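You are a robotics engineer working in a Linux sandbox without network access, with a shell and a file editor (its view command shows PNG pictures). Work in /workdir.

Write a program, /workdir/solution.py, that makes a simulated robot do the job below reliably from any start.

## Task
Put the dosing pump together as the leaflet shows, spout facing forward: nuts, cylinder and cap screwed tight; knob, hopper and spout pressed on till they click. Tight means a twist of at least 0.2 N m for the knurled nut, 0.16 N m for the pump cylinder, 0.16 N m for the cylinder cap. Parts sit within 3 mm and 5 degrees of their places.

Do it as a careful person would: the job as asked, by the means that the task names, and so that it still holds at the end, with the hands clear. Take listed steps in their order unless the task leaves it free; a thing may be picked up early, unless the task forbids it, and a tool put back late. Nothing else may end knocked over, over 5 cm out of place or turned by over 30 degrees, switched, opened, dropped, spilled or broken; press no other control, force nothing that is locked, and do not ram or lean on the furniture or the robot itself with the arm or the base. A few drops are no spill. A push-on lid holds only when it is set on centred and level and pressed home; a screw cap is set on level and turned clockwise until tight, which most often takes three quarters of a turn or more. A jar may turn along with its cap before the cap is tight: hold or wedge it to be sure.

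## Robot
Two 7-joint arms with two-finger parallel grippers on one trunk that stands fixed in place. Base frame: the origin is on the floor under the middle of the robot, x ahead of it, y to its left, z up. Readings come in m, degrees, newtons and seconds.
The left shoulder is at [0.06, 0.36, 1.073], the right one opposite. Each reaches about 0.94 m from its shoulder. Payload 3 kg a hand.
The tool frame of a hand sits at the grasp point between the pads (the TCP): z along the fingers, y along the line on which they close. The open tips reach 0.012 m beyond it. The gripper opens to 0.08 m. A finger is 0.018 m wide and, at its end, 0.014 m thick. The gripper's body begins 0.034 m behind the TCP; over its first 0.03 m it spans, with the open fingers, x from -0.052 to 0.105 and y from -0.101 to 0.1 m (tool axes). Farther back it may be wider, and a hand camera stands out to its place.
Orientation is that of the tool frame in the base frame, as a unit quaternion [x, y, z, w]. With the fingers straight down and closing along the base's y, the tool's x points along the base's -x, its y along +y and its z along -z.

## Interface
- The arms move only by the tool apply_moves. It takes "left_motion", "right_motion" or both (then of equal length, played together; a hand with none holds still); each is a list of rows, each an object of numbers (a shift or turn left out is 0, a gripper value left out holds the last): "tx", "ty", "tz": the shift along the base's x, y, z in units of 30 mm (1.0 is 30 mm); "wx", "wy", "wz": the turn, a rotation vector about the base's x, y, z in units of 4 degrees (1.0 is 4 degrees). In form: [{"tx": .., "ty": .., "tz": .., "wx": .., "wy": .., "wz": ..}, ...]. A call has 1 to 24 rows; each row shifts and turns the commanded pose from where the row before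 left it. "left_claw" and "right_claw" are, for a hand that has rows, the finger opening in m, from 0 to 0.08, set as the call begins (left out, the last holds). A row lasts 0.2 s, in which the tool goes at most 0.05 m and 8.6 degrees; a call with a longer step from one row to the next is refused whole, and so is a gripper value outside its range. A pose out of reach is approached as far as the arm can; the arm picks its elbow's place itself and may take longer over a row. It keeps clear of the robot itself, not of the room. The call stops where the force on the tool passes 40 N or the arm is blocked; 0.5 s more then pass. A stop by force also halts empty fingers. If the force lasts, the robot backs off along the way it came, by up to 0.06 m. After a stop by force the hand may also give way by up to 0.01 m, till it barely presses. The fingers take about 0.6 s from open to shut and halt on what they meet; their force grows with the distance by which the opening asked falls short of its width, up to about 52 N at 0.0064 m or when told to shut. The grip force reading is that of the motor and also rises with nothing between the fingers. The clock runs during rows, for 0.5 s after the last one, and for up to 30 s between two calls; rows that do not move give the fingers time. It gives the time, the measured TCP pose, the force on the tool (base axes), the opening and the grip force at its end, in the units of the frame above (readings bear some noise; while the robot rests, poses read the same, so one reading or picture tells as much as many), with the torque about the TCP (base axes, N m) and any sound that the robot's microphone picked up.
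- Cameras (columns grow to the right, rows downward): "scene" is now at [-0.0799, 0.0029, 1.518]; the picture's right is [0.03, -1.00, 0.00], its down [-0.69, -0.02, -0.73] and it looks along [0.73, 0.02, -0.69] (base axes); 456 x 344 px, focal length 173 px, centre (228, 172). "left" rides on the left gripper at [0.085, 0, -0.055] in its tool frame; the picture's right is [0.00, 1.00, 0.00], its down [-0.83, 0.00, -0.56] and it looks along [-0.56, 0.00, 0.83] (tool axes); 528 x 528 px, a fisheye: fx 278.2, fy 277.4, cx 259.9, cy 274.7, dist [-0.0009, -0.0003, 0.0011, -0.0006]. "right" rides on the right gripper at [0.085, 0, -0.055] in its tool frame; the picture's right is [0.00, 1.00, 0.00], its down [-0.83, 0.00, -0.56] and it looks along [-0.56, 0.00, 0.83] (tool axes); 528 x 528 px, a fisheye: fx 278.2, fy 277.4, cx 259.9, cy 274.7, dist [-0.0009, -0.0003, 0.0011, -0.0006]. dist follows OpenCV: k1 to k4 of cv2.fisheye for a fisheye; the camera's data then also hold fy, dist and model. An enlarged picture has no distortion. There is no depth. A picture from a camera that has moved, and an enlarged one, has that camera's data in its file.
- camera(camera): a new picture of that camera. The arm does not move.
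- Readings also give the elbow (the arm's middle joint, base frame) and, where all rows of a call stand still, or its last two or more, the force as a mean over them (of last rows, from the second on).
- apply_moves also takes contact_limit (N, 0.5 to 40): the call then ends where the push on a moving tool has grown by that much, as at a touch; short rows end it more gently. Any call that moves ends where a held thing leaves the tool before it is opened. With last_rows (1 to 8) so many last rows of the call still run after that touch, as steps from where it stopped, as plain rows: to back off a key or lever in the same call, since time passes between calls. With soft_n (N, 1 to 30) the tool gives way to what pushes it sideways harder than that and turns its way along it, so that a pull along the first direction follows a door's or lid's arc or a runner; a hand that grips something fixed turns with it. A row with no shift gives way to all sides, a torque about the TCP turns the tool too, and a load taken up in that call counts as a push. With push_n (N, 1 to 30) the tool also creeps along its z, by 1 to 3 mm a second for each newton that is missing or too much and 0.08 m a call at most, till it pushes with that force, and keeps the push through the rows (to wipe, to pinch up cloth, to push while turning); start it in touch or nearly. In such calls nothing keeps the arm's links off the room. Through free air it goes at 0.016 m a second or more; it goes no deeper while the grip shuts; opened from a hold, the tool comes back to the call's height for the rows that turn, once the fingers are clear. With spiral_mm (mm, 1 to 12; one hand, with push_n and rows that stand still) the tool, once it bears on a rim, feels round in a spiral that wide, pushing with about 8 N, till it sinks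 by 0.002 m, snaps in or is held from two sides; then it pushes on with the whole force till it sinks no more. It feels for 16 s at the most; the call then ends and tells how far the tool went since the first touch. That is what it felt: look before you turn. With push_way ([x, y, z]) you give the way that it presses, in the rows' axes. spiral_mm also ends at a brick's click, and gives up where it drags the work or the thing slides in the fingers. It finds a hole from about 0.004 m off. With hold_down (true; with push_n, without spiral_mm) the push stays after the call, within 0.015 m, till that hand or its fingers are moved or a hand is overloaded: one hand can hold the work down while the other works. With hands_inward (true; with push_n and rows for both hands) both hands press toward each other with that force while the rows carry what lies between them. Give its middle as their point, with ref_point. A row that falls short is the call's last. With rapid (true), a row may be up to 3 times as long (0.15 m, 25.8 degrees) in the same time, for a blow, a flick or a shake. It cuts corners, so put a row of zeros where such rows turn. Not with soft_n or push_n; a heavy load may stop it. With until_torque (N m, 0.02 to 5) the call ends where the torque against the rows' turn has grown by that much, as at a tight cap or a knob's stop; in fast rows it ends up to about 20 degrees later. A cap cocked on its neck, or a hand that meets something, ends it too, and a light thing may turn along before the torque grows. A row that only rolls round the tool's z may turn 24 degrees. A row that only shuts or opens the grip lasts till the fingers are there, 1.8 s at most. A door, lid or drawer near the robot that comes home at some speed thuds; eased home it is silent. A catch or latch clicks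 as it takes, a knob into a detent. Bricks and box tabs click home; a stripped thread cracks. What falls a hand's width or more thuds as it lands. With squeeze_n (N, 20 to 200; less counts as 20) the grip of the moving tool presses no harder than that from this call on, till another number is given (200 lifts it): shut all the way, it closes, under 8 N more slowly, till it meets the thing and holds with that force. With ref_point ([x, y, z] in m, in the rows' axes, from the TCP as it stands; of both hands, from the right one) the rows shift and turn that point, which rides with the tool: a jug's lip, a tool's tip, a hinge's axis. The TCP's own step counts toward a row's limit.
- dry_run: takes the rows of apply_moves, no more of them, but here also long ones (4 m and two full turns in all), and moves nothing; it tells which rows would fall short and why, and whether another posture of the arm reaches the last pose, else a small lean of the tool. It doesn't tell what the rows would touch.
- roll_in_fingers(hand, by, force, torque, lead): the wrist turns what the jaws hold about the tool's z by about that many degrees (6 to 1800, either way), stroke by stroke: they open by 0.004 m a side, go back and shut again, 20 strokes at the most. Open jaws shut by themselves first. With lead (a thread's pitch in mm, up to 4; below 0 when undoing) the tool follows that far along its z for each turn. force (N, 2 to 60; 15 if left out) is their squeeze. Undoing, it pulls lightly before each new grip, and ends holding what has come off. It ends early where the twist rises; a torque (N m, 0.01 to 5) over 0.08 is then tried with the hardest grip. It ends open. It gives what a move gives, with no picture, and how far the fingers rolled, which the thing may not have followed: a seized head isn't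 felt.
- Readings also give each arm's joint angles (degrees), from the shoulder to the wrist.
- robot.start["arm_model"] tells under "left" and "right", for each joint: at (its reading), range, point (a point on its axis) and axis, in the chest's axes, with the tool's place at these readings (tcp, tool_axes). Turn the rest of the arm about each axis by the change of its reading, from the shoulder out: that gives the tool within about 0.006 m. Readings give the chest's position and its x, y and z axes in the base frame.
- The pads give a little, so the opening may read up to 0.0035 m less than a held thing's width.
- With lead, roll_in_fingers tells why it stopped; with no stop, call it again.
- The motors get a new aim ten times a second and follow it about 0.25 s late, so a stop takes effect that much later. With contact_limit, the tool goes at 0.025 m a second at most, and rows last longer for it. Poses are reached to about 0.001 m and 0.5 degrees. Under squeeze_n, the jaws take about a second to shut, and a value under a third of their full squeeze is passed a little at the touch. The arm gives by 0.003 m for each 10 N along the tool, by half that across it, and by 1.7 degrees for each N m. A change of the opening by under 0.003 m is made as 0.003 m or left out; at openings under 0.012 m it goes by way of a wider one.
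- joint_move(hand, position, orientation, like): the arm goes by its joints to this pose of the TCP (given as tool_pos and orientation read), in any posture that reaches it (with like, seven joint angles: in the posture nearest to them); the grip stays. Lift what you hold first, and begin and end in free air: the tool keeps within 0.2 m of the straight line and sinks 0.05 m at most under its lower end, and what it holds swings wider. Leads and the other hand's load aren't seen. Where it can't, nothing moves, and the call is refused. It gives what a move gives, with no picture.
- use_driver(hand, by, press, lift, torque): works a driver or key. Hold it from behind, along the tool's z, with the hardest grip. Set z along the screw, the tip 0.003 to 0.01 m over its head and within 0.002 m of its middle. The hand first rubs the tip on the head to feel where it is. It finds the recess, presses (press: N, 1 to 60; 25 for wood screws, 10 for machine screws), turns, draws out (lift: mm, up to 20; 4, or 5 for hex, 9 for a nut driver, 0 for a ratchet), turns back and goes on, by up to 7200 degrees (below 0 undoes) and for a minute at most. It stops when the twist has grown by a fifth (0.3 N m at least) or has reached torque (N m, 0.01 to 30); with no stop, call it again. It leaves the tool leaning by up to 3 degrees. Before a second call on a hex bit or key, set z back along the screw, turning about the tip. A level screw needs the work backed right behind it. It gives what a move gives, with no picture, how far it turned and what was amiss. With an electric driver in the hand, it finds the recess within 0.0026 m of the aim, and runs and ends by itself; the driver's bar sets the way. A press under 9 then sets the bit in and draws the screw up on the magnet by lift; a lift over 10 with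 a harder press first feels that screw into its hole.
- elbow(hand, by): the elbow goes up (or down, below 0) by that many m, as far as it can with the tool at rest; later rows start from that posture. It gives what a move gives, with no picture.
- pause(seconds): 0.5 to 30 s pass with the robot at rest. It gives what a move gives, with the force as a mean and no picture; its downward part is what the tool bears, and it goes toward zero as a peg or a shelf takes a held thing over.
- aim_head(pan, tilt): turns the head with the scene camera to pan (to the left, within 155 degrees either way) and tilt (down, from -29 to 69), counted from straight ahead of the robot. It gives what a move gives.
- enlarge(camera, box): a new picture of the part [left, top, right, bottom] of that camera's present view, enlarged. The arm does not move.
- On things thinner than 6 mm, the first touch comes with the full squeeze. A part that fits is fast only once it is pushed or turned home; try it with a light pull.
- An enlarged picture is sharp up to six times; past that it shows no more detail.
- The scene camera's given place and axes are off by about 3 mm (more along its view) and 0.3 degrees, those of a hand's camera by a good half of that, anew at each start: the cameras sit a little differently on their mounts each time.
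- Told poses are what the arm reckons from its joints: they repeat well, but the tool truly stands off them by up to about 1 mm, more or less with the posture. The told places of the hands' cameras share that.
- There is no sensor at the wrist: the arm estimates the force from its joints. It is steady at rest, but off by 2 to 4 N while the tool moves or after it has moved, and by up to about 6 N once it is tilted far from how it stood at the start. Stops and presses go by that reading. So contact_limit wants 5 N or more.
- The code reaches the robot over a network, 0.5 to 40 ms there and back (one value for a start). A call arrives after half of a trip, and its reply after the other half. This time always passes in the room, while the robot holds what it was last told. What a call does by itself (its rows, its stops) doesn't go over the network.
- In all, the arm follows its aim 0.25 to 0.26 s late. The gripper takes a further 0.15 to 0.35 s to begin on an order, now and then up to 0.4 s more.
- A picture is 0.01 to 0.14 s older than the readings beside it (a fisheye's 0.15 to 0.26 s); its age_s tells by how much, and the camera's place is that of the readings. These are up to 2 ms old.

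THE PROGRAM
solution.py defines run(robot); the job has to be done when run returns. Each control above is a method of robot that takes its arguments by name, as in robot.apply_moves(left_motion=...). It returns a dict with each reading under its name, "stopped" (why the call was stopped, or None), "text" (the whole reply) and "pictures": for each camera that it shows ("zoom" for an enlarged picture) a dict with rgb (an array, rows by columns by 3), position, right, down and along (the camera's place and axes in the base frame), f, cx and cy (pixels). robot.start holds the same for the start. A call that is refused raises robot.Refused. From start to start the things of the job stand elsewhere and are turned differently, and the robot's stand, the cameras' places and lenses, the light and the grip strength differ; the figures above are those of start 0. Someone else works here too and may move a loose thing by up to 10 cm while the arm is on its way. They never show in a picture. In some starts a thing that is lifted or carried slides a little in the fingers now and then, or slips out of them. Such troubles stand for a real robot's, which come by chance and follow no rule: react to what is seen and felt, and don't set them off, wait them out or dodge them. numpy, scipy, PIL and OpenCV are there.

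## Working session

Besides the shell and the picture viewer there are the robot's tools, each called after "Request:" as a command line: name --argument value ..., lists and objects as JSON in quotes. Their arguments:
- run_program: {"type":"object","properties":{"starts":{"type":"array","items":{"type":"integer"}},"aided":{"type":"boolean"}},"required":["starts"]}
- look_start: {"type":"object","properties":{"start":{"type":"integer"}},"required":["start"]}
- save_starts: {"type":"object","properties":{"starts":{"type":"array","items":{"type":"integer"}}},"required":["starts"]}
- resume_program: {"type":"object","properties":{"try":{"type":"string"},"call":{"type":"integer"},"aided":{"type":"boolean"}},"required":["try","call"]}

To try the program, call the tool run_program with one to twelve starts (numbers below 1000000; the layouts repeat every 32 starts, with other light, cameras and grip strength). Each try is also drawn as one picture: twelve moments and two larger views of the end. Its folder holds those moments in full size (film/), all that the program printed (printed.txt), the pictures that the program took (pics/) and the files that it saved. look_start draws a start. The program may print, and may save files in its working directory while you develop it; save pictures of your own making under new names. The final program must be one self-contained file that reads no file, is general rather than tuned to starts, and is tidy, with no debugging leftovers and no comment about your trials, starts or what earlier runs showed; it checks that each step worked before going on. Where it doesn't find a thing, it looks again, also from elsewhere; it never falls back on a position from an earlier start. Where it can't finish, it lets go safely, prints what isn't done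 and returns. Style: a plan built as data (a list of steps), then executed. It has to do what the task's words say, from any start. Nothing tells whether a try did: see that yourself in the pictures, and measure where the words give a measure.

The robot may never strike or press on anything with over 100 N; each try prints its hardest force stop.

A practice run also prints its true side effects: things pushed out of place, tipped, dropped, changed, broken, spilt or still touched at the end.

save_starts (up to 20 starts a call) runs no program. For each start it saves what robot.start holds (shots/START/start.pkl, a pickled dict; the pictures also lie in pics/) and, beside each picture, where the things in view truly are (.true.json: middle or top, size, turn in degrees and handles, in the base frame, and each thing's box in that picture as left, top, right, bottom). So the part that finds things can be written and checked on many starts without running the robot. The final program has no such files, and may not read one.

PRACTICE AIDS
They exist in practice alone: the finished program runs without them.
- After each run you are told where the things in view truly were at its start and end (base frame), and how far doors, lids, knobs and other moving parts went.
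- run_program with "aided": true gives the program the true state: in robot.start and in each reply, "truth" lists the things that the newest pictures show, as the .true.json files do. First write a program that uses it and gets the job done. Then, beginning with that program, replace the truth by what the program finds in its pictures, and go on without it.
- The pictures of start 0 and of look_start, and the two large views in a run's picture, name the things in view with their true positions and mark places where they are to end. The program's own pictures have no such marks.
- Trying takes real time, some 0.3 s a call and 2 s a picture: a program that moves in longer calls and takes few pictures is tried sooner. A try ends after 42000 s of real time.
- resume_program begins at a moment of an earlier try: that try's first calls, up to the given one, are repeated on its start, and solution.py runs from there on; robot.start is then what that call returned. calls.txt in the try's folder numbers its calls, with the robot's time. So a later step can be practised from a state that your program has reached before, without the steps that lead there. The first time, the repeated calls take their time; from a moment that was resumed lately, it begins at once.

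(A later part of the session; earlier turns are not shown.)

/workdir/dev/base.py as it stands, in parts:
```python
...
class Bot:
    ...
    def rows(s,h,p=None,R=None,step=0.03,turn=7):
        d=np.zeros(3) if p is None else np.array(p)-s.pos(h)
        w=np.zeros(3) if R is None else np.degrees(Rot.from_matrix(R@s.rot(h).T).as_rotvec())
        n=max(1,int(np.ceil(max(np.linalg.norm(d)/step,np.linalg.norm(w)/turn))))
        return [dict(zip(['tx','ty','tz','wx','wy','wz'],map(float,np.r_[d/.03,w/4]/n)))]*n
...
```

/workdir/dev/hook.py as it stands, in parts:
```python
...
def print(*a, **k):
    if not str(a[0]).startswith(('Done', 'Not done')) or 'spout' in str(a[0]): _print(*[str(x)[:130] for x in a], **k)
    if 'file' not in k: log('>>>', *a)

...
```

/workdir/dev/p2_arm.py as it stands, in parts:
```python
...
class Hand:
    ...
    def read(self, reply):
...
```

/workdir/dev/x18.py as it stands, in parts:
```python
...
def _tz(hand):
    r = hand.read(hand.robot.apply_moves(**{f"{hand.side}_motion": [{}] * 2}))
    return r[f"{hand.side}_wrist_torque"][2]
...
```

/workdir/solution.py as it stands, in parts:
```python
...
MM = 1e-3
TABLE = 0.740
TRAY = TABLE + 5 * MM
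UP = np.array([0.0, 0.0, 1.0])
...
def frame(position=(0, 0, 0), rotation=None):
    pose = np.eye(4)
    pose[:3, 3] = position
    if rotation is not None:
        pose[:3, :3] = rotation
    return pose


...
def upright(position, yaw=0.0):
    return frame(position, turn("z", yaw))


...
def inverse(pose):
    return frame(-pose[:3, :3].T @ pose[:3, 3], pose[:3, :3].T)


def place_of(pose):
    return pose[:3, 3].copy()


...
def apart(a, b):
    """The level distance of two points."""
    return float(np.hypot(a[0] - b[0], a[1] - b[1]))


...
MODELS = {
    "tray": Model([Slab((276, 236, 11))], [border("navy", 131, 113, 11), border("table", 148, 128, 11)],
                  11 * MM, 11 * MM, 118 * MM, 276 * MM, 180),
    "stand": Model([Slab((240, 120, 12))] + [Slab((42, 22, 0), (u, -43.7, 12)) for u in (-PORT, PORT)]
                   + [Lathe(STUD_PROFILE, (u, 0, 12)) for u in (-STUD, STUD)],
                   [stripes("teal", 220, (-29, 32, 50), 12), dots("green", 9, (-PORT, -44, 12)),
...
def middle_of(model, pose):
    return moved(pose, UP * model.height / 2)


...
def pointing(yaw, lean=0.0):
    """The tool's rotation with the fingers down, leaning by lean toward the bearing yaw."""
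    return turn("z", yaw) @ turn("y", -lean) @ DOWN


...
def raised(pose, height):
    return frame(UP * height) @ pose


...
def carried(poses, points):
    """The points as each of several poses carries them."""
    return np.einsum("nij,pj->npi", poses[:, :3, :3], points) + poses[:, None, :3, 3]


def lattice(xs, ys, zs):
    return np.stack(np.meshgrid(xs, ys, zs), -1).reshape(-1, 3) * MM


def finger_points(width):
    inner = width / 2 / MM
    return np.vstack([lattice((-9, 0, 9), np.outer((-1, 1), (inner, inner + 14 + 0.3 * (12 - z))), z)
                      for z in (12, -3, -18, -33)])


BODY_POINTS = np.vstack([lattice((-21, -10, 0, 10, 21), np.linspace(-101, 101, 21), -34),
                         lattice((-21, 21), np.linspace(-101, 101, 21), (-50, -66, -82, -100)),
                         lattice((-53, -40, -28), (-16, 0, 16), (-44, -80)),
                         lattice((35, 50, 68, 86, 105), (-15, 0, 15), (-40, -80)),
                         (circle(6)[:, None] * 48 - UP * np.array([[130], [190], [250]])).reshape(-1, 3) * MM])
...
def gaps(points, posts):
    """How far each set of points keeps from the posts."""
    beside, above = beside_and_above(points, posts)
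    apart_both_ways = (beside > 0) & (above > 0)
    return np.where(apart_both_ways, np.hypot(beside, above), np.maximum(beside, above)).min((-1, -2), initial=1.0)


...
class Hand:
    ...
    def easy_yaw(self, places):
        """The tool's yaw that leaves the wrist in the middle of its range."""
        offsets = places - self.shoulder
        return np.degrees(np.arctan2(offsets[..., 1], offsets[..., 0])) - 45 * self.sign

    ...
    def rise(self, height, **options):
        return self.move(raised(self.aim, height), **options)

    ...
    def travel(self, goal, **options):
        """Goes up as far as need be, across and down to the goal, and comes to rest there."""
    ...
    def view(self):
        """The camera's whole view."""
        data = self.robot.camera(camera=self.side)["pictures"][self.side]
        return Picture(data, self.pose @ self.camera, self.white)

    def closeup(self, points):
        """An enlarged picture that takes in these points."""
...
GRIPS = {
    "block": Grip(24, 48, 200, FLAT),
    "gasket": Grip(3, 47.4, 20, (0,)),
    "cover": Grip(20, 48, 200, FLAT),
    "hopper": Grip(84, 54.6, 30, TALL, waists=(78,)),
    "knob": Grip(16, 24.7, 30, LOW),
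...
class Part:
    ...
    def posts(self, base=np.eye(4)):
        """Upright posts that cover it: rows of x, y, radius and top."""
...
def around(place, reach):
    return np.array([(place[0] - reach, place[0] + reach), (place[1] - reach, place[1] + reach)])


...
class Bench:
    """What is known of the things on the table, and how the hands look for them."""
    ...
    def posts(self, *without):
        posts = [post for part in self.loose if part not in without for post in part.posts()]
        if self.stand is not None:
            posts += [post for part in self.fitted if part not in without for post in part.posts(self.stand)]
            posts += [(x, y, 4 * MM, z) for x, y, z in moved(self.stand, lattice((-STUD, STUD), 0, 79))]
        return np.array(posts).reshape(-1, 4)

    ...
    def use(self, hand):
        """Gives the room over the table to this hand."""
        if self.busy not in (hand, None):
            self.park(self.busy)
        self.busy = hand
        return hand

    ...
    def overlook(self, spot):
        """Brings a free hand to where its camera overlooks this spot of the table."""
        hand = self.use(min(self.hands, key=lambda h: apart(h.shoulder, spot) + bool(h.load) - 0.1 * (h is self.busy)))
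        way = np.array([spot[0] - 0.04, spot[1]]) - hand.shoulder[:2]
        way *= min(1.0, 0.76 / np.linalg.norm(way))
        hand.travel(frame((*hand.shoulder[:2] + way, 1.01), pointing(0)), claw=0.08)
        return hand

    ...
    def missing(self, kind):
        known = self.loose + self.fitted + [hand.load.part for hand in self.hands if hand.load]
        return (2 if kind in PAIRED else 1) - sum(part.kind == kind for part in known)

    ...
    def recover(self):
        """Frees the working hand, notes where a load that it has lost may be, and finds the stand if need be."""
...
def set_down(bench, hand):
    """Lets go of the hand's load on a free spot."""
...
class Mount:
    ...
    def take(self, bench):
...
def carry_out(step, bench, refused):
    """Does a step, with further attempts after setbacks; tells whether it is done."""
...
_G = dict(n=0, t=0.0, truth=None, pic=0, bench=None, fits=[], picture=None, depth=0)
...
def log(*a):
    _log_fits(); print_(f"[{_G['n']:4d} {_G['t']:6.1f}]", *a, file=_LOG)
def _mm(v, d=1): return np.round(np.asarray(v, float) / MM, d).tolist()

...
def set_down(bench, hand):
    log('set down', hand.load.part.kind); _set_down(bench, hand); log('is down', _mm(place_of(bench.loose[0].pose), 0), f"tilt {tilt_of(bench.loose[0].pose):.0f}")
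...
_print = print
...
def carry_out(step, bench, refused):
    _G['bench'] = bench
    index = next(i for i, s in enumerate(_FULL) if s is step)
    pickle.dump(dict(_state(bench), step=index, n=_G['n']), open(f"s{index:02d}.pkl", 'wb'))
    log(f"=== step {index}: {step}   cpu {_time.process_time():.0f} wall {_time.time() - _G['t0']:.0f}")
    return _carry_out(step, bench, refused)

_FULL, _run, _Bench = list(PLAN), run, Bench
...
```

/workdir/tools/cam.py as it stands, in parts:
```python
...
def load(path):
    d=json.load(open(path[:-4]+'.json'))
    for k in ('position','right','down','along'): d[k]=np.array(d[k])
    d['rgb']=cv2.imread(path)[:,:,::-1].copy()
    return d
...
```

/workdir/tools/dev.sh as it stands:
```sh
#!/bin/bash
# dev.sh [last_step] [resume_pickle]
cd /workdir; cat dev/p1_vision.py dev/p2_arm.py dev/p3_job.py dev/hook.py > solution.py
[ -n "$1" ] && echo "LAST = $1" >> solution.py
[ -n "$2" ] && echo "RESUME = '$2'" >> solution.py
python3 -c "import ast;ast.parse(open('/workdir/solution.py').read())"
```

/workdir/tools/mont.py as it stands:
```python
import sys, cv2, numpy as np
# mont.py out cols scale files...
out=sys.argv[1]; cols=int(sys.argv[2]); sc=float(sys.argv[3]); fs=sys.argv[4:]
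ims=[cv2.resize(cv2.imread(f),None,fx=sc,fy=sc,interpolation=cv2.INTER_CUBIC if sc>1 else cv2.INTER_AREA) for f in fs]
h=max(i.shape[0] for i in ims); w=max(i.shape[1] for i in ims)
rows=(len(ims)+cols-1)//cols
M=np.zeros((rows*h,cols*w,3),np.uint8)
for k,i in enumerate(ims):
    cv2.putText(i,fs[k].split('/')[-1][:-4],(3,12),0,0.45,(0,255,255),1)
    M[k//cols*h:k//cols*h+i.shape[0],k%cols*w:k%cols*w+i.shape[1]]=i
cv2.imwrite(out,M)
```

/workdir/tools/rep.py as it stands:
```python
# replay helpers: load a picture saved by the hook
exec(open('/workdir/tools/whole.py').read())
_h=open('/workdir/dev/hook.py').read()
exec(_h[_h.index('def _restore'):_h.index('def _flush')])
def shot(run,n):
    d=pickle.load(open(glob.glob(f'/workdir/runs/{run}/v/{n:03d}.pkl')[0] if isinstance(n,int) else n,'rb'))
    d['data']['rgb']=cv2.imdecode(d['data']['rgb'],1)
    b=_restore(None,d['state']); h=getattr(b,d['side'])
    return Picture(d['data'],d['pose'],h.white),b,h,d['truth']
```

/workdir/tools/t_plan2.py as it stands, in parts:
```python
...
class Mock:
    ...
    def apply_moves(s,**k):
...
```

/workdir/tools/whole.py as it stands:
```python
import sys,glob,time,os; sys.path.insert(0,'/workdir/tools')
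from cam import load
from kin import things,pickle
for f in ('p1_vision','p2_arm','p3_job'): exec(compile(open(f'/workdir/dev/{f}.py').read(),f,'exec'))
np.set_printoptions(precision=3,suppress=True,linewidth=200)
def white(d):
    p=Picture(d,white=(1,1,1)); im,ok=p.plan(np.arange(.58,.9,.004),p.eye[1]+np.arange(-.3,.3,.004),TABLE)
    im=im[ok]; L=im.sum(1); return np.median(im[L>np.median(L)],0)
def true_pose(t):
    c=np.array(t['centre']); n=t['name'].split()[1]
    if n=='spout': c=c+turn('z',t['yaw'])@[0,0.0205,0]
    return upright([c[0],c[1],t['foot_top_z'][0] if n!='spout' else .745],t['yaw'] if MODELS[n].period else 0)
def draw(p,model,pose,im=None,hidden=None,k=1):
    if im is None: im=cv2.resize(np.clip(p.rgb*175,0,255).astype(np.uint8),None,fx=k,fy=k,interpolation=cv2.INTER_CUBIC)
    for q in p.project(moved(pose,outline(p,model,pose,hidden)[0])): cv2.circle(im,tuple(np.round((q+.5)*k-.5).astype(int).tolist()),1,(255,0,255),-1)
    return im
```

View /tmp/m.png

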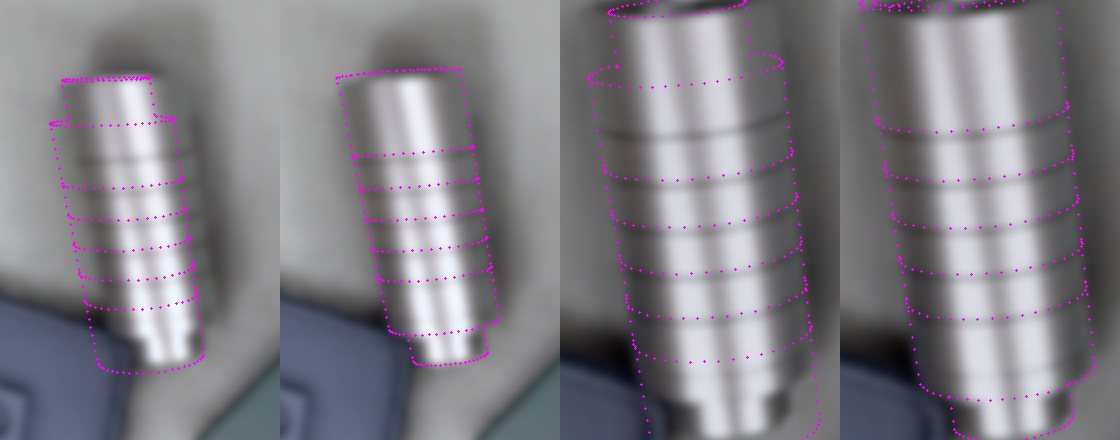

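```bash
cd /workdir; for d in runs/0[12]*_start* runs/03[0-7]_start*; do [ -f $d/log.txt ] || continue; n=$(grep -c "^.*=== step" $d/log.txt); e=$(grep ">>> Setback" $d/log.txt | grep -E "left the tool|lies otherwise|not where" | sed -E 's/.*Setback in (setting the )?([a-z]+).*(left the tool|lies otherwise|not where).*/\2:\3/' | uniq | head -5| tr '\n' ';'); echo "$(basename $d) steps=$n $e"; done | awk '{print}' | cut -c1-150 | tail -80
```

```text
028_start0 steps=8 gasket:left the tool;
028_start1 steps=9 cover:left the tool;
028_start2 steps=6 ball:not where;
028_start3 steps=7 ball:left the tool;ball:not where;
029_start10 steps=9 block:not where;seat:not where;ball:not where;cover:not where;
029_start11 steps=9 
029_start12 steps=9 
029_start4 steps=17 nut:not where;
029_start5 steps=9 
029_start6 steps=9 
029_start7 steps=17 nut:not where;knob:not where;
029_start9 steps=8 block:not where;seat:not where;ball:not where;gasket:not where;
030_start10 steps=3 
030_start4 steps=3 
030_start6 steps=3 trial:not where;
030_start9 steps=2 bringing:not where;
032_start10 steps=13 
032_start4 steps=13 
032_start6 steps=13 piston:not where;
032_start9 steps=13 piston:not where;
033_start1 steps=13 nut:left the tool;piston:left the tool;piston:not where;
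033_start13 steps=8 gasket:left the tool;
033_start25 steps=17 
033_start8 steps=9 
034_start2 steps=0 
034_start3 steps=0 
034_start5 steps=0 
034_start7 steps=0 
035_start0 steps=6 
035_start17 steps=6 
035_start29 steps=6 
035_start9 steps=6 
036_start1 steps=17 seat:not where;
036_start12 steps=17 
036_start13 steps=17 cylinder:left the tool;knob:not where;
036_start23 steps=17 
036_start28 steps=17 hopper:left the tool;
036_start3 steps=17 
036_start30 steps=17 
036_start8 steps=17 
037_start16 steps=18 
037_start17 steps=18 
037_start21 steps=12 cylinder:left the tool;
037_start26 steps=18 
```

```bash
cd /workdir; cat dev/x17.py; ls dev runs | tr '\n' ' ' | cut -c1-1500; du -sh runs; df -h /workdir | tail -1; cat > /tmp/a.py <<'EOF'
exec(open('/workdir/tools/rep.py').read())
p,b,h,t=shot('037_start21',81)
for x in t: print(x)
EOF
python3 /tmp/a.py | cut -c1-330; python3 -c "import mujoco" 
```

```text
# practice experiment: tip every part out of the hand, then let the program's recovery take it again
def _truth_of(kind, near):
    ts = [t for t in _G['truth'] or [] if kind in t['name'].split()[-1]]
    return min(ts, key=lambda t: apart(t['centre'], near)) if ts else None
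def _run(robot):
    bench = Bench(robot); _G['bench'] = bench
    Survey().do(bench); 
    rng = np.random.default_rng(int(abs(bench.stand[0, 3]) * 1e6))
    BringNear().do(bench)
    kinds = list(rng.permutation(KINDS))
    for kind in kinds[:COUNT]:
        step = next(s for s in _FULL[2:] if s.kind == kind)
        log(f'=== step {_FULL.index(step)}: test {kind}')
        try:
            hand = step.take(bench)
            start = hand.aim.copy(); plate = MODELS[kind].length > 0
            way = place_of(bench.stand)[:2] - start[:2, 3]; way /= np.linalg.norm(way)
            top = frame((*(way * rng.uniform(0.0, 0.07 if plate else 0.12)), 0.07)) @ start
            hand.move(raised(start, 0.07), top)
            if not plate:
                out = start[:2, 3] - hand.shoulder[:2]; bearing = np.degrees(np.arctan2(out[1], out[0])) + rng.uniform(-60, 60)
                hand.move(frame(place_of(top), turn('z', bearing) @ turn('y', -rng.uniform(25, 40)) @ turn('z', -bearing) @ top[:3, :3]))
            hand.move(claw=hand.width + 14 * MM, still=2)
            hand.move(top)
        except (Setback, robot.Refused) as e:
            print('before', kind, str(e)[:60])
        t0, told = _G['t'], False
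        for attempt in range(6):
            try:
                bench.recover()
                if bench.busy.load: set_down(bench, bench.busy)
                if not told:
                    part = bench.find(kind); t = _truth_of(kind, middle_of(part.model, part.pose)); told = True
                    print('DROP', kind, f'seen tilt {tilt_of(part.pose):.0f}', t and (t['tilt'], t['centre']), f'{_G["t"] - t0:.0f}s')
                hand = step.take(bench)
                hand.rise(0.05, still=2); bench.measure_load(hand)
                t = _truth_of(kind, place_of(hand.pose))
                print('  HELD', kind, f'{_G["t"] - t0:.0f}s', t and t['tilt'])
                set_down(bench, hand)
                break
            except (Setback, robot.Refused) as e:
                print('  setback', str(e)[:70])
        else:
            print('  FAILED', kind)
KINDS = ['seat', 'nut', 'cylinder', 'piston', 'cap', 'knob', 'hopper', 'spout', 'gasket']; COUNT = 6
dev: base.py e1.py e2.py e3.py e4.py e5.py e6.py hook.py hook_skip.py p1_old.py p1_vision.py p2_arm.py p2_old.py p3_job.py x0.py x1.py x10.py x11.py x12.py x13.py x14.py x15.py x16.py x17.py x18.py x2.py x3.py x4.py x5.py x6.py x7.py x8.py x9.py  runs: 003_start0 004_start0 005_start0 006_start0 007_start0 008_start1 008_start13 008_start18 008_start2 008_start21 008_start23 008_start28 008_start30 008_start4 008_start5 008_start8 008_start9 009_start0 010_start0 011_start0 012_start0 013_start0 014_start0 015_start0 016_start0 017_start0 018_start0 019_start0 020_start0 021_start0 022_start0 023_start0 024_start0 025_start0 026_start0 027_start0 028_start0 028_start1 028_start2 028_start3 029_start10 029_start11 029_start12 029_start4 029_start5 029_start6 029_start7 029_start9 030_start10 030_start4 030_start6 030_start9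 031_start9 032_start10 032_start4 032_start6 032_start9 033_start1 033_start13 033_start25 033_start8 034_start2 034_start3 034_start5 034_start7 035_start0 035_start17 035_start29 035_start9 036_start1 036_start12 036_start13 036_start23 036_start28 036_start3 036_start30 036_start8 037_start16 037_start17 037_start21 037_start26 
3.4G	runs
/dev/vda        252G  5.1G   77G   7% /
{'name': 'pump stand', 'centre': [0.648, 0.135, 0.78], 'size': [0.24, 0.12, 0.079], 'yaw': 133.0, 'tilt': 0, 'foot_top_z': [0.74, 0.819]}
{'name': 'valve block', 'centre': [0.649, 0.134, 0.769], 'size': [0.216, 0.048, 0.03], 'yaw': -47.0, 'tilt': 0, 'foot_top_z': [0.754, 0.784]}
{'name': 'pump gasket', 'centre': [0.648, 0.135, 0.785], 'size': [0.216, 0.048, 0.003], 'yaw': -47.0, 'tilt': 0, 'foot_top_z': [0.784, 0.787]}
{'name': 'valve cover', 'centre': [0.649, 0.134, 0.797], 'size': [0.216, 0.048, 0.02], 'yaw': 133.0, 'tilt': 0, 'foot_top_z': [0.787, 0.807]}
{'name': 'valve seat', 'centre': [0.611, 0.174, 0.778], 'size': [0.024, 0.024, 0.024], 'yaw': -94.0, 'tilt': 0, 'foot_top_z': [0.766, 0.79]}
{'name': 'valve ball', 'centre': [0.686, 0.095, 0.78], 'size': [0.016, 0.016, 0.016], 'yaw': -95.0, 'tilt': 2, 'foot_top_z': [0.772, 0.788]}
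{'name': 'valve seat', 'centre': [0.687, 0.095, 0.778], 'size': [0.024, 0.024, 0.024], 'yaw': -95.0, 'tilt': 0, 'foot_top_z': [0.766, 0.79]}
{'name': 'valve ball', 'centre': [0.611, 0.175, 0.78], 'size': [0.016, 0.016, 0.016], 'yaw': -80.0, 'tilt': 2, 'foot_top_z': [0.772, 0.788]}
{'name': 'pump piston', 'centre': [0.84, -0.197, 0.795], 'size': [0.025, 0.025, 0.1], 'yaw': -108.0, 'tilt': 0, 'foot_top_z': [0.745, 0.845]}
{'name': 'knurled nut', 'centre': [0.712, 0.067, 0.816], 'size': [0.028, 0.026, 0.018], 'yaw': -118.0, 'tilt': 0, 'foot_top_z': [0.807, 0.825]}
{'name': 'knurled nut', 'centre': [0.585, 0.203, 0.816], 'size': [0.028, 0.026, 0.018], 'yaw': -105.0, 'tilt': 0, 'foot_top_z': [0.807, 0.825]}
{'name': 'pump cylinder', 'centre': [0.615, 0.003, 0.757], 'size': [0.034, 0.034, 0.076], 'yaw': 93.0, 'tilt': 90, 'foot_top_z': [0.737, 0.777]}
{'name': 'cylinder cap', 'centre': [0.801, -0.104, 0.753], 'size': [0.042, 0.04, 0.016], 'yaw': -109.0, 'tilt': 0, 'foot_top_z': [0.745, 0.761]}
{'name': 'piston knob', 'centre': [0.777, -0.176, 0.756], 'size': [0.026, 0.026, 0.022], 'yaw': -108.0, 'tilt': 0, 'foot_top_z': [0.745, 0.767]}
{'name': 'pump hopper', 'centre': [0.816, -0.269, 0.791], 'size': [0.056, 0.056, 0.092], 'yaw': -108.0, 'tilt': 0, 'foot_top_z': [0.745, 0.837]}
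{'name': 'pump spout', 'centre': [0.744, -0.26, 0.767], 'size': [0.02, 0.061, 0.044], 'yaw': -18.0, 'tilt': 1, 'foot_top_z': [0.744, 0.789]}
```

```bash
cd /workdir; cat > dev/x19.py <<'EOF'
# practice experiment: open the fingers on the way, and take pictures of where the parts come to lie
def _truths(kind): return [t for t in _G['truth'] or [] if kind in t['name'].split()[-1]]
def _drop(step, bench, rng):
    kind = step.kind; hand = step.take(bench); load = hand.load
    hover = raised(bench.stand @ raised(load.goal, (step.entry - step.release) * MM), 25 * MM)
    play = hand.play
    def cut(rows, **options):
        k = int(rng.integers(1, max(2, len(rows) - 2)))
        play(rows[:k])
        hand.read(hand.robot.apply_moves(**{f'{hand.side}_motion': (rows[k:k + 4] + [{}] * 2), f'{hand.side}_claw': min(0.08, hand.width + 0.016)}))
        hand.aim = hand.pose.copy()
    hand.play = cut
    try: hand.travel(hover @ inverse(load.grip))
    finally: del hand.play
    hand.load = None; bench.last_seen[kind] = place_of(hand.pose); origin = place_of(load.part.pose)
    hand.rise(0.03, still=2)
    hand = bench.overlook(bench.last_seen[kind]); first = _G['pic'] + 1
    hand.view()
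    known = [middle_of(p.model, p.pose) for p in bench.loose if p.kind == kind]
    ts = [t for t in _truths(kind) if all(apart(t['centre'], k) > 0.008 for k in known)]
    area = around(bench.last_seen[kind], 0.17); area[0] = np.clip(area[0], bench.front, bench.back + 0.05)
    heights = np.array([TABLE, TRAY + MODELS[kind].height]) / MM
    halves = [[(low, (low + high) / 2), ((low + high) / 2, high)] for low, high in area]
    for xs in halves[0]:
        for ys in halves[1]: hand.closeup(lattice(*(np.array([xs, ys]) + (-0.02, 0.02)) / MM, heights))
    if not ts: log('DATA', kind, first, 'LOST'); print('lost', kind); return
    t = ts[0]; c = np.array(t['centre']); r = MODELS[kind].height / 2 + 0.035
    if c[2] < 0.7: log('DATA', kind, first, 'FLOOR'); print('floor', kind); return
    hand.closeup(c + lattice((-r / MM, r / MM), (-r / MM, r / MM), 0))
    tilt, size = t['tilt'], max(t['size']) / 2
    bench.loose.append(Part(kind, upright((c[0], c[1], c[2] - MODELS[kind].height / 2)), stray=True))
    hand = bench.use(min(bench.hands, key=lambda h: apart(h.shoulder, c) - 0.1 * (h is bench.busy)))
    place = c + (0, 0, 0.075); yaw = hand.easy_yaw(place) + rng.uniform(-100, 100)
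    poses = np.array([frame(place + UP * z, pointing(yaw)) for z in np.arange(0, 0.2, 0.01)])
    ok = (gaps(carried(poses, np.vstack([BODY_POINTS, finger_points(0.05)])), bench.posts()) > 0.015)
    hand.travel(poses[np.argmax(ok)], claw=min(0.08, GRIPS[kind].width * MM + 0.012))
    r = MODELS[kind].height / 2 + 0.025
    hand.closeup(c + lattice((-r / MM, r / MM), (-r / MM, r / MM), 0))
    log('DATA', kind, first, t['centre'], t['tilt'], t['yaw'], 'from', _mm(bench.last_seen[kind], 0))
    _print(kind[:3], t['tilt'], round(apart(c, bench.last_seen[kind]) / MM), end='; ')
def _run(robot):
    bench = Bench(robot); _G['bench'] = bench
    for step in _FULL[:3]: carry_out(step, bench, robot.Refused)
    rng = np.random.default_rng(int(abs(bench.stand[0, 3]) * 1e6))
    for step in _FULL[3:]:
        if step.kind in ('gasket', 'cover'):
            carry_out(step, bench, robot.Refused); continue
        log(f'=== step {_FULL.index(step)}: test {step.kind}')
        for attempt in range(2):
            try:
                if attempt: bench.recover()
                if bench.busy.load: set_down(bench, bench.busy)
                if bench.missing(step.kind): break
                _drop(step, bench, rng); break
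            except (Setback, robot.Refused) as e:
                log('before', step.kind, str(e)[:60])
ATTEMPTS = 3
EOF
tools/dev.sh; cat dev/x19.py >> solution.py; python3 tools/t_plan2.py 0 2>&1 | tail -3
```

```text
0 t596 cpu10 n1 (0.644, -0.018, 60) reach8(hopp) roll32(cap) ground37(gask) gap1(spou) spou:r10=11
```

Request:
run_program --starts '[32,33,34,35,36,37,38,39]' --aided true

```text
start 32: the program ran to its end; ended at 381 s after 317 calls; force stops 0; side effects: none; picture: runs/038_start32/film.png
truly, at the start (base frame, m): pump stand middle [0.694, 0.069, 0.78], turned 60.0 degrees; valve block middle [0.712, 0.459, 0.76], turned 16.0 degrees; pump gasket middle [0.734, 0.382, 0.758], turned 16.0 degrees; valve cover middle [0.757, 0.304, 0.755], turned 16.0 degrees; valve seat middle [0.71, -0.204, 0.757], turned -82.0 degrees; valve ball middle [0.645, -0.212, 0.753], turned -82.0 degrees; valve seat middle [0.72, -0.279, 0.757], turned -82.0 degrees; valve ball middle [0.655, -0.288, 0.753], turned -82.0 degrees; pump piston middle [0.851, -0.261, 0.795], turned -82.0 degrees; knurled nut middle [0.665, -0.363, 0.754], turned -82.0 degrees; knurled nut middle [0.73, -0.354, 0.754], turned -82.0 degrees; pump cylinder middle [0.841, -0.186, 0.783], turned -82.0 degrees; cylinder cap middle [0.775, -0.195, 0.753], turned -82.0 degrees; piston knob middle [0.785, -0.27, 0.756], turned -82.0 degrees; pump hopper middle [0.861, -0.337, 0.791], turned -82.0 degrees; pump spout middle [0.793, -0.361, 0.767], turned 8.0 degrees
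truly, at the end (base frame, m): pump stand middle [0.647, -0.011, 0.78], turned 60.0 degrees; valve block middle [0.646, -0.012, 0.769], turned -120.0 degrees; pump gasket middle [0.647, -0.011, 0.785], turned 60.0 degrees; valve cover middle [0.647, -0.011, 0.797], turned 60.0 degrees; valve seat middle [0.651, -0.112, 0.766], turned -72.0 degrees; valve ball middle [0.64, -0.18, 0.753], turned -79.0 degrees; valve seat middle [0.742, -0.071, 0.752], turned -57.0 degrees; valve ball middle [0.949, -0.096, 0.748], turned -112.0 degrees; pump piston middle [0.762, -0.031, 0.749], turned 110.0 degrees; knurled nut middle [0.656, -0.344, 0.754], turned -34.0 degrees; knurled nut middle [0.673, -0.247, 0.754], turned -68.0 degrees; pump cylinder middle [0.812, -0.203, 0.762], turned -171.0 degrees; cylinder cap middle [0.674, -0.055, 0.762], turned -77.0 degrees; piston knob middle [0.762, -0.225, 0.756], turned -79.0 degrees; pump hopper middle [0.786, -0.25, 0.791], turned -74.0 degrees; pump spout middle [0.753, -0.196, 0.752], turned 21.0 degrees
sea 0 62; sea 91 100; bal 18 71; bal 162 285; nut 0 106; nut 0 155; cyl 90 139; pis 96 100; cap 0 51; kno 0 72; hop 0 100; spo 90 119;

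start 33: the program ran to its end; ended at 364 s after 275 calls; force stops 0; side effects: pump ball1 on the floor; picture: runs/038_start33/film.png
truly, at the start (base frame, m): pump stand middle [0.776, 0.034, 0.78], turned 71.0 degrees; valve block middle [0.809, 0.417, 0.76], turned -13.0 degrees; pump gasket middle [0.792, 0.338, 0.758], turned -13.0 degrees; valve cover middle [0.774, 0.259, 0.755], turned -13.0 degrees; valve seat middle [0.772, -0.203, 0.757], turned -92.0 degrees; valve ball middle [0.706, -0.201, 0.753], turned -92.0 degrees; valve seat middle [0.77, -0.279, 0.757], turned -92.0 degrees; valve ball middle [0.704, -0.277, 0.753], turned -92.0 degrees; pump piston middle [0.902, -0.284, 0.795], turned -92.0 degrees; knurled nut middle [0.701, -0.353, 0.754], turned -92.0 degrees; knurled nut middle [0.767, -0.355, 0.754], turned -92.0 degrees; pump cylinder middle [0.904, -0.208, 0.783], turned -92.0 degrees; cylinder cap middle [0.838, -0.205, 0.753], turned -92.0 degrees; piston knob middle [0.836, -0.281, 0.756], turned -92.0 degrees; pump hopper middle [0.899, -0.36, 0.791], turned -92.0 degrees; pump spout middle [0.828, -0.372, 0.767], turned -2.0 degrees
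truly, at the end (base frame, m): pump stand middle [0.696, 0.034, 0.78], turned 108.0 degrees; valve block middle [0.696, 0.033, 0.769], turned -72.0 degrees; pump gasket middle [0.696, 0.033, 0.785], turned -72.0 degrees; valve cover middle [0.696, 0.033, 0.797], turned 108.0 degrees; valve seat middle [0.772, -0.203, 0.757], turned -92.0 degrees; valve ball middle [0.711, -0.021, 0.774], turned 121.0 degrees; valve seat middle [0.715, -0.231, 0.757], turned -87.0 degrees; valve ball middle [0.127, -0.118, 0.008], turned -94.0 degrees; pump piston middle [0.805, -0.17, 0.758], turned 2.0 degrees; knurled nut middle [0.682, -0.19, 0.758], turned 9.0 degrees; knurled nut middle [0.737, -0.179, 0.758], turned -6.0 degrees; pump cylinder middle [0.767, -0.048, 0.792], turned -78.0 degrees; cylinder cap middle [0.829, -0.211, 0.763], turned -84.0 degrees; piston knob middle [0.781, 0.04, 0.751], turned 5.0 degrees; pump hopper middle [0.718, -0.129, 0.762], turned -105.0 degrees; pump spout middle [0.826, -0.273, 0.752], turned 90.0 degrees
bal 126 3; floor ball
nut 90 90; nut 90 90; cyl 0 82; pis 84 132; cap 35 93; kno 0 81; hop 71 110; spo 90 115;

start 34: the program ran to its end; ended at 361 s after 293 calls; force stops 0; side effects: pump nut0 on the floor; picture: runs/038_start34/film.png
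truly, at the start (base frame, m): pump stand middle [0.73, 0.05, 0.78], turned -163.0 degrees; valve block middle [0.697, 0.456, 0.76], turned 24.0 degrees; pump gasket middle [0.73, 0.382, 0.758], turned 24.0 degrees; valve cover middle [0.763, 0.308, 0.755], turned 24.0 degrees; valve seat middle [0.72, -0.208, 0.757], turned -90.0 degrees; valve ball middle [0.654, -0.208, 0.753], turned -90.0 degrees; valve seat middle [0.72, -0.284, 0.757], turned -90.0 degrees; valve ball middle [0.654, -0.284, 0.753], turned -90.0 degrees; pump piston middle [0.852, -0.284, 0.795], turned -90.0 degrees; knurled nut middle [0.654, -0.36, 0.754], turned -90.0 degrees; knurled nut middle [0.72, -0.36, 0.754], turned -90.0 degrees; pump cylinder middle [0.852, -0.208, 0.783], turned -90.0 degrees; cylinder cap middle [0.786, -0.208, 0.753], turned -90.0 degrees; piston knob middle [0.786, -0.284, 0.756], turned -90.0 degrees; pump hopper middle [0.852, -0.36, 0.791], turned -90.0 degrees; pump spout middle [0.781, -0.374, 0.767], turned 0.0 degrees
truly, at the end (base frame, m): 
sea 90 90; sea 0 73; bal 70 49; bal 13 72; nut 180 136; lost nut
lost cylinder
lost piston
lost cap
lost knob
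lost hopper
lost spout

start 35: the program ran to its end; ended at 358 s after 263 calls; force stops 0; side effects: none; picture: runs/038_start35/film.png
truly, at the start (base frame, m): pump stand middle [0.728, 0.111, 0.78], turned 15.0 degrees; valve block middle [0.765, 0.484, 0.76], turned -8.0 degrees; pump gasket middle [0.754, 0.404, 0.758], turned -8.0 degrees; valve cover middle [0.744, 0.324, 0.755], turned -8.0 degrees; valve seat middle [0.715, -0.126, 0.757], turned -86.0 degrees; valve ball middle [0.649, -0.13, 0.753], turned -86.0 degrees; valve seat middle [0.72, -0.201, 0.757], turned -86.0 degrees; valve ball middle [0.654, -0.206, 0.753], turned -86.0 degrees; pump piston middle [0.852, -0.192, 0.795], turned -86.0 degrees; knurled nut middle [0.659, -0.282, 0.754], turned -86.0 degrees; knurled nut middle [0.725, -0.277, 0.754], turned -86.0 degrees; pump cylinder middle [0.846, -0.117, 0.783], turned -86.0 degrees; cylinder cap middle [0.78, -0.121, 0.753], turned -86.0 degrees; piston knob middle [0.786, -0.197, 0.756], turned -86.0 degrees; pump hopper middle [0.857, -0.268, 0.791], turned -86.0 degrees; pump spout middle [0.787, -0.288, 0.767], turned 4.0 degrees
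truly, at the end (base frame, m): 
sea 0 72; lost seat
lost ball
lost nut
lost cylinder
lost piston
lost cap
lost knob
lost hopper
lost spout

start 36: the program ran to its end; ended at 383 s after 296 calls; force stops 0; side effects: pump ball0 on the floor; picture: runs/038_start36/film.png
truly, at the start (base frame, m): pump stand middle [0.819, 0.115, 0.78], turned 100.0 degrees; valve block middle [0.74, 0.522, 0.76], turned 1.0 degrees; pump gasket middle [0.741, 0.441, 0.758], turned 1.0 degrees; valve cover middle [0.743, 0.36, 0.755], turned 1.0 degrees; valve seat middle [0.728, -0.127, 0.757], turned -90.0 degrees; valve ball middle [0.662, -0.127, 0.753], turned -90.0 degrees; valve seat middle [0.729, -0.203, 0.757], turned -90.0 degrees; valve ball middle [0.663, -0.203, 0.753], turned -90.0 degrees; pump piston middle [0.861, -0.202, 0.795], turned -90.0 degrees; knurled nut middle [0.663, -0.279, 0.754], turned -90.0 degrees; knurled nut middle [0.729, -0.279, 0.754], turned -90.0 degrees; pump cylinder middle [0.86, -0.126, 0.783], turned -90.0 degrees; cylinder cap middle [0.794, -0.126, 0.753], turned -90.0 degrees; piston knob middle [0.795, -0.202, 0.756], turned -90.0 degrees; pump hopper middle [0.861, -0.278, 0.791], turned -90.0 degrees; pump spout middle [0.791, -0.293, 0.767], turned 0.0 degrees
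truly, at the end (base frame, m): pump stand middle [0.653, 0.008, 0.78], turned -179.0 degrees; valve block middle [0.652, 0.008, 0.769], turned 1.0 degrees; pump gasket middle [0.653, 0.008, 0.785], turned 1.0 degrees; valve cover middle [0.654, 0.008, 0.797], turned -179.0 degrees; valve seat middle [0.701, -0.165, 0.757], turned -88.0 degrees; valve ball middle [0.381, -0.163, 0.008], turned 136.0 degrees; valve seat middle [0.729, -0.203, 0.757], turned -90.0 degrees; valve ball middle [0.705, -0.075, 0.748], turned 7.0 degrees; pump piston middle [0.674, -0.066, 0.759], turned 40.0 degrees; knurled nut middle [0.679, -0.228, 0.754], turned -85.0 degrees; knurled nut middle [0.636, -0.102, 0.757], turned -88.0 degrees; pump cylinder middle [0.735, -0.044, 0.792], turned -81.0 degrees; cylinder cap middle [0.736, -0.091, 0.759], turned 99.0 degrees; piston knob middle [0.698, -0.038, 0.767], turned -169.0 degrees; pump hopper middle [0.827, -0.211, 0.791], turned -83.0 degrees; pump spout middle [0.799, -0.268, 0.752], turned 84.0 degrees
bal 119 60; bal 111 45; nut 0 79; nut 90 83; cyl 0 70; pis 89 76; cap 163 87; kno 90 64; hop 0 60; spo 90 72;

start 37: the program ran to its end; ended at 350 s after 262 calls; force stops 0; side effects: none; picture: runs/038_start37/film.png
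truly, at the start (base frame, m): pump stand middle [0.81, 0.02, 0.78], turned 95.0 degrees; valve block middle [0.729, 0.372, 0.76], turned 2.0 degrees; pump gasket middle [0.732, 0.291, 0.758], turned 2.0 degrees; valve cover middle [0.734, 0.21, 0.755], turned 2.0 degrees; valve seat middle [0.717, -0.185, 0.757], turned -99.0 degrees; valve ball middle [0.652, -0.174, 0.753], turned -99.0 degrees; valve seat middle [0.705, -0.26, 0.757], turned -99.0 degrees; valve ball middle [0.64, -0.25, 0.753], turned -99.0 degrees; pump piston middle [0.835, -0.281, 0.795], turned -99.0 degrees; knurled nut middle [0.628, -0.325, 0.754], turned -99.0 degrees; knurled nut middle [0.693, -0.335, 0.754], turned -99.0 degrees; pump cylinder middle [0.847, -0.206, 0.783], turned -99.0 degrees; cylinder cap middle [0.782, -0.195, 0.753], turned -99.0 degrees; piston knob middle [0.77, -0.27, 0.756], turned -99.0 degrees; pump hopper middle [0.823, -0.356, 0.791], turned -99.0 degrees; pump spout middle [0.751, -0.359, 0.767], turned -9.0 degrees
truly, at the end (base frame, m): 
bal 1 2; bal 129 168; lost nut
lost cylinder
lost piston
lost cap
lost knob
lost hopper
lost spout

start 38: the program ran to its end; ended at 652 s after 467 calls; force stops 0; side effects: none; picture: runs/038_start38/film.png
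truly, at the start (base frame, m): pump stand middle [0.781, 0.16, 0.78], turned 173.0 degrees; valve block middle [0.716, 0.477, 0.76], turned -4.0 degrees; pump gasket middle [0.71, 0.396, 0.758], turned -4.0 degrees; valve cover middle [0.704, 0.316, 0.755], turned -4.0 degrees; valve seat middle [0.676, -0.122, 0.757], turned -88.0 degrees; valve ball middle [0.61, -0.124, 0.753], turned -88.0 degrees; valve seat middle [0.679, -0.198, 0.757], turned -88.0 degrees; valve ball middle [0.613, -0.2, 0.753], turned -88.0 degrees; pump piston middle [0.811, -0.194, 0.795], turned -88.0 degrees; knurled nut middle [0.615, -0.276, 0.754], turned -88.0 degrees; knurled nut middle [0.681, -0.274, 0.754], turned -88.0 degrees; pump cylinder middle [0.808, -0.118, 0.783], turned -88.0 degrees; cylinder cap middle [0.742, -0.12, 0.753], turned -88.0 degrees; piston knob middle [0.745, -0.196, 0.756], turned -88.0 degrees; pump hopper middle [0.813, -0.27, 0.791], turned -88.0 degrees; pump spout middle [0.742, -0.287, 0.767], turned 2.0 degrees
truly, at the end (base frame, m): pump stand middle [0.661, 0.025, 0.78], turned 165.0 degrees; valve block middle [0.662, 0.026, 0.769], turned -15.0 degrees; pump gasket middle [0.661, 0.026, 0.791], turned -14.0 degrees; valve cover middle [0.716, 0.178, 0.75], turned 180.0 degrees; valve seat middle [0.715, 0.012, 0.788], turned -131.0 degrees; valve ball middle [0.608, -0.066, 0.748], turned 71.0 degrees; valve seat middle [0.699, -0.156, 0.757], turned -93.0 degrees; valve ball middle [0.606, -0.099, 0.753], turned 67.0 degrees; pump piston middle [0.8, -0.182, 0.803], turned -88.0 degrees; knurled nut middle [0.634, -0.189, 0.757], turned 82.0 degrees; knurled nut middle [0.673, -0.152, 0.754], turned -17.0 degrees; pump cylinder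 middle [0.774, -0.133, 0.762], turned 175.0 degrees; cylinder cap middle [0.697, -0.069, 0.756], turned -108.0 degrees; piston knob middle [0.697, -0.103, 0.756], turned 112.0 degrees; pump hopper middle [0.738, -0.108, 0.77], turned -44.0 degrees; pump spout middle [0.603, 0.136, 0.747], turned -22.0 degrees
sea 47 1; sea 0 89; bal 134 132; bal 123 86; Setback in setting the cover in: the cover didn't go in
Setback in setting the cover in: the cover didn't go in
Setback in setting the cover in: the cover didn't go in
nut 16 152; nut 53 77; cyl 90 151; pis 0 103; cap 28 25; kno 180 35; hop 67 57; spo 90 99;

start 39: the program ran to its end; ended at 446 s after 296 calls; force stops 0; side effects: pump nut0 on the floor; pump cap on the floor; picture: runs/038_start39/film.png
truly, at the start (base frame, m): pump stand middle [0.723, 0.093, 0.78], turned -15.0 degrees; valve block middle [0.677, 0.555, 0.76], turned 0.0 degrees; pump gasket middle [0.676, 0.474, 0.758], turned 0.0 degrees; valve cover middle [0.675, 0.393, 0.755], turned 0.0 degrees; valve seat middle [0.686, -0.105, 0.757], turned -87.0 degrees; valve ball middle [0.62, -0.109, 0.753], turned -87.0 degrees; valve seat middle [0.691, -0.181, 0.757], turned -87.0 degrees; valve ball middle [0.625, -0.185, 0.753], turned -87.0 degrees; pump piston middle [0.822, -0.173, 0.795], turned -87.0 degrees; knurled nut middle [0.629, -0.261, 0.754], turned -87.0 degrees; knurled nut middle [0.695, -0.257, 0.754], turned -87.0 degrees; pump cylinder middle [0.818, -0.098, 0.783], turned -87.0 degrees; cylinder cap middle [0.752, -0.101, 0.753], turned -87.0 degrees; piston knob middle [0.757, -0.177, 0.756], turned -87.0 degrees; pump hopper middle [0.827, -0.249, 0.791], turned -87.0 degrees; pump spout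 middle [0.757, -0.268, 0.767], turned 3.0 degrees
truly, at the end (base frame, m): pump stand middle [0.665, 0.102, 0.78], turned -48.0 degrees; valve block middle [0.665, 0.102, 0.769], turned -48.0 degrees; pump gasket middle [0.665, 0.102, 0.785], turned -49.0 degrees; valve cover middle [0.665, 0.101, 0.797], turned -49.0 degrees; valve seat middle [0.68, -0.078, 0.757], turned -86.0 degrees; valve seat middle [0.692, -0.145, 0.757], turned -85.0 degrees; valve ball middle [0.656, -0.074, 0.753], turned -71.0 degrees; pump piston middle [0.783, -0.172, 0.768], turned -89.0 degrees; knurled nut middle [-0.026, 0.664, 0.013], turned 56.0 degrees; knurled nut middle [0.695, -0.257, 0.754], turned -87.0 degrees; pump cylinder middle [0.682, 0.083, 0.845], turned -81.0 degrees; cylinder cap middle [0.259, -0.036, 0.008], turned 175.0 degrees; piston knob middle [0.757, -0.177, 0.756], turned -87.0 degrees; pump hopper middle [0.751, -0.099, 0.791], turned -77.0 degrees; pump spout middle [0.573, 0.38, 0.752], turned 10.0 degrees; first dosing pump tray middle [0.676, 0.474, 0.748], turned -90.0 degrees
sea 0 85; sea 0 71; bal 88 4; bal 62 29; floor nut
cyl 0 26; floor cap
hop 0 66;
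```

```bash
cd /workdir; grep -h -E "DATA|before|Setback" runs/038_start35/log.txt | cut -c1-150; n=$(grep "DATA" runs/038_start35/log.txt | sed -n 2p | sed -E 's/.*DATA [a-z]+ ([0-9]+).*/\1/'); cat > /tmp/a.py <<EOF
exec(open('/workdir/tools/rep.py').read())
for n in range($n-3,$n+8):
    p,b,h,t=shot('038_start35',n); print(n,len(t) if t is not None else None,[ (x['centre'],x['tilt']) for x in t if 'seat' in x['name']])
EOF
python3 /tmp/a.py; python3 tools/mont.py /tmp/m.png 3 0.7 runs/038_start35/v/$(printf %03d $n).jpg runs/038_start37/v/$(grep "DATA" runs/038_start37/log.txt | grep LOST | head -1 | sed -E 's/.*DATA [a-z]+ ([0-9]+).*/\1/' | xargs printf %03d).jpg runs/038_start34/v/$(grep "DATA" runs/038_start34/log.txt | grep LOST | head -1 | sed -E 's/.*DATA [a-z]+ ([0-9]+).*/\1/' | xargs printf %03d).jpg
```

```text
[  76  125.8] DATA seat 26 [0.64, -0.023, 0.752] 0 -76.0 from [640.0, 49.0, 846.0]
[  91  143.0] DATA seat 34 LOST
[ 107  165.2] DATA ball 40 LOST
[ 170  244.2] DATA nut 63 LOST
[ 186  264.1] DATA cylinder 69 LOST
[ 201  280.5] DATA piston 75 LOST
[ 216  296.5] DATA cap 81 LOST
[ 231  313.5] DATA knob 87 LOST
[ 247  337.6] DATA hopper 93 LOST
[ 263  357.8] DATA spout 99 LOST
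31 16 [([0.64, -0.023, 0.752], 0), ([0.72, -0.201, 0.757], 0)]
32 16 [([0.64, -0.023, 0.752], 0), ([0.72, -0.201, 0.757], 0)]
33 16 [([0.64, -0.023, 0.752], 0), ([0.72, -0.201, 0.757], 0)]
34 0 []
35 0 []
36 0 []
37 0 []
38 0 []
39 0 []
40 0 []
41 0 []
```

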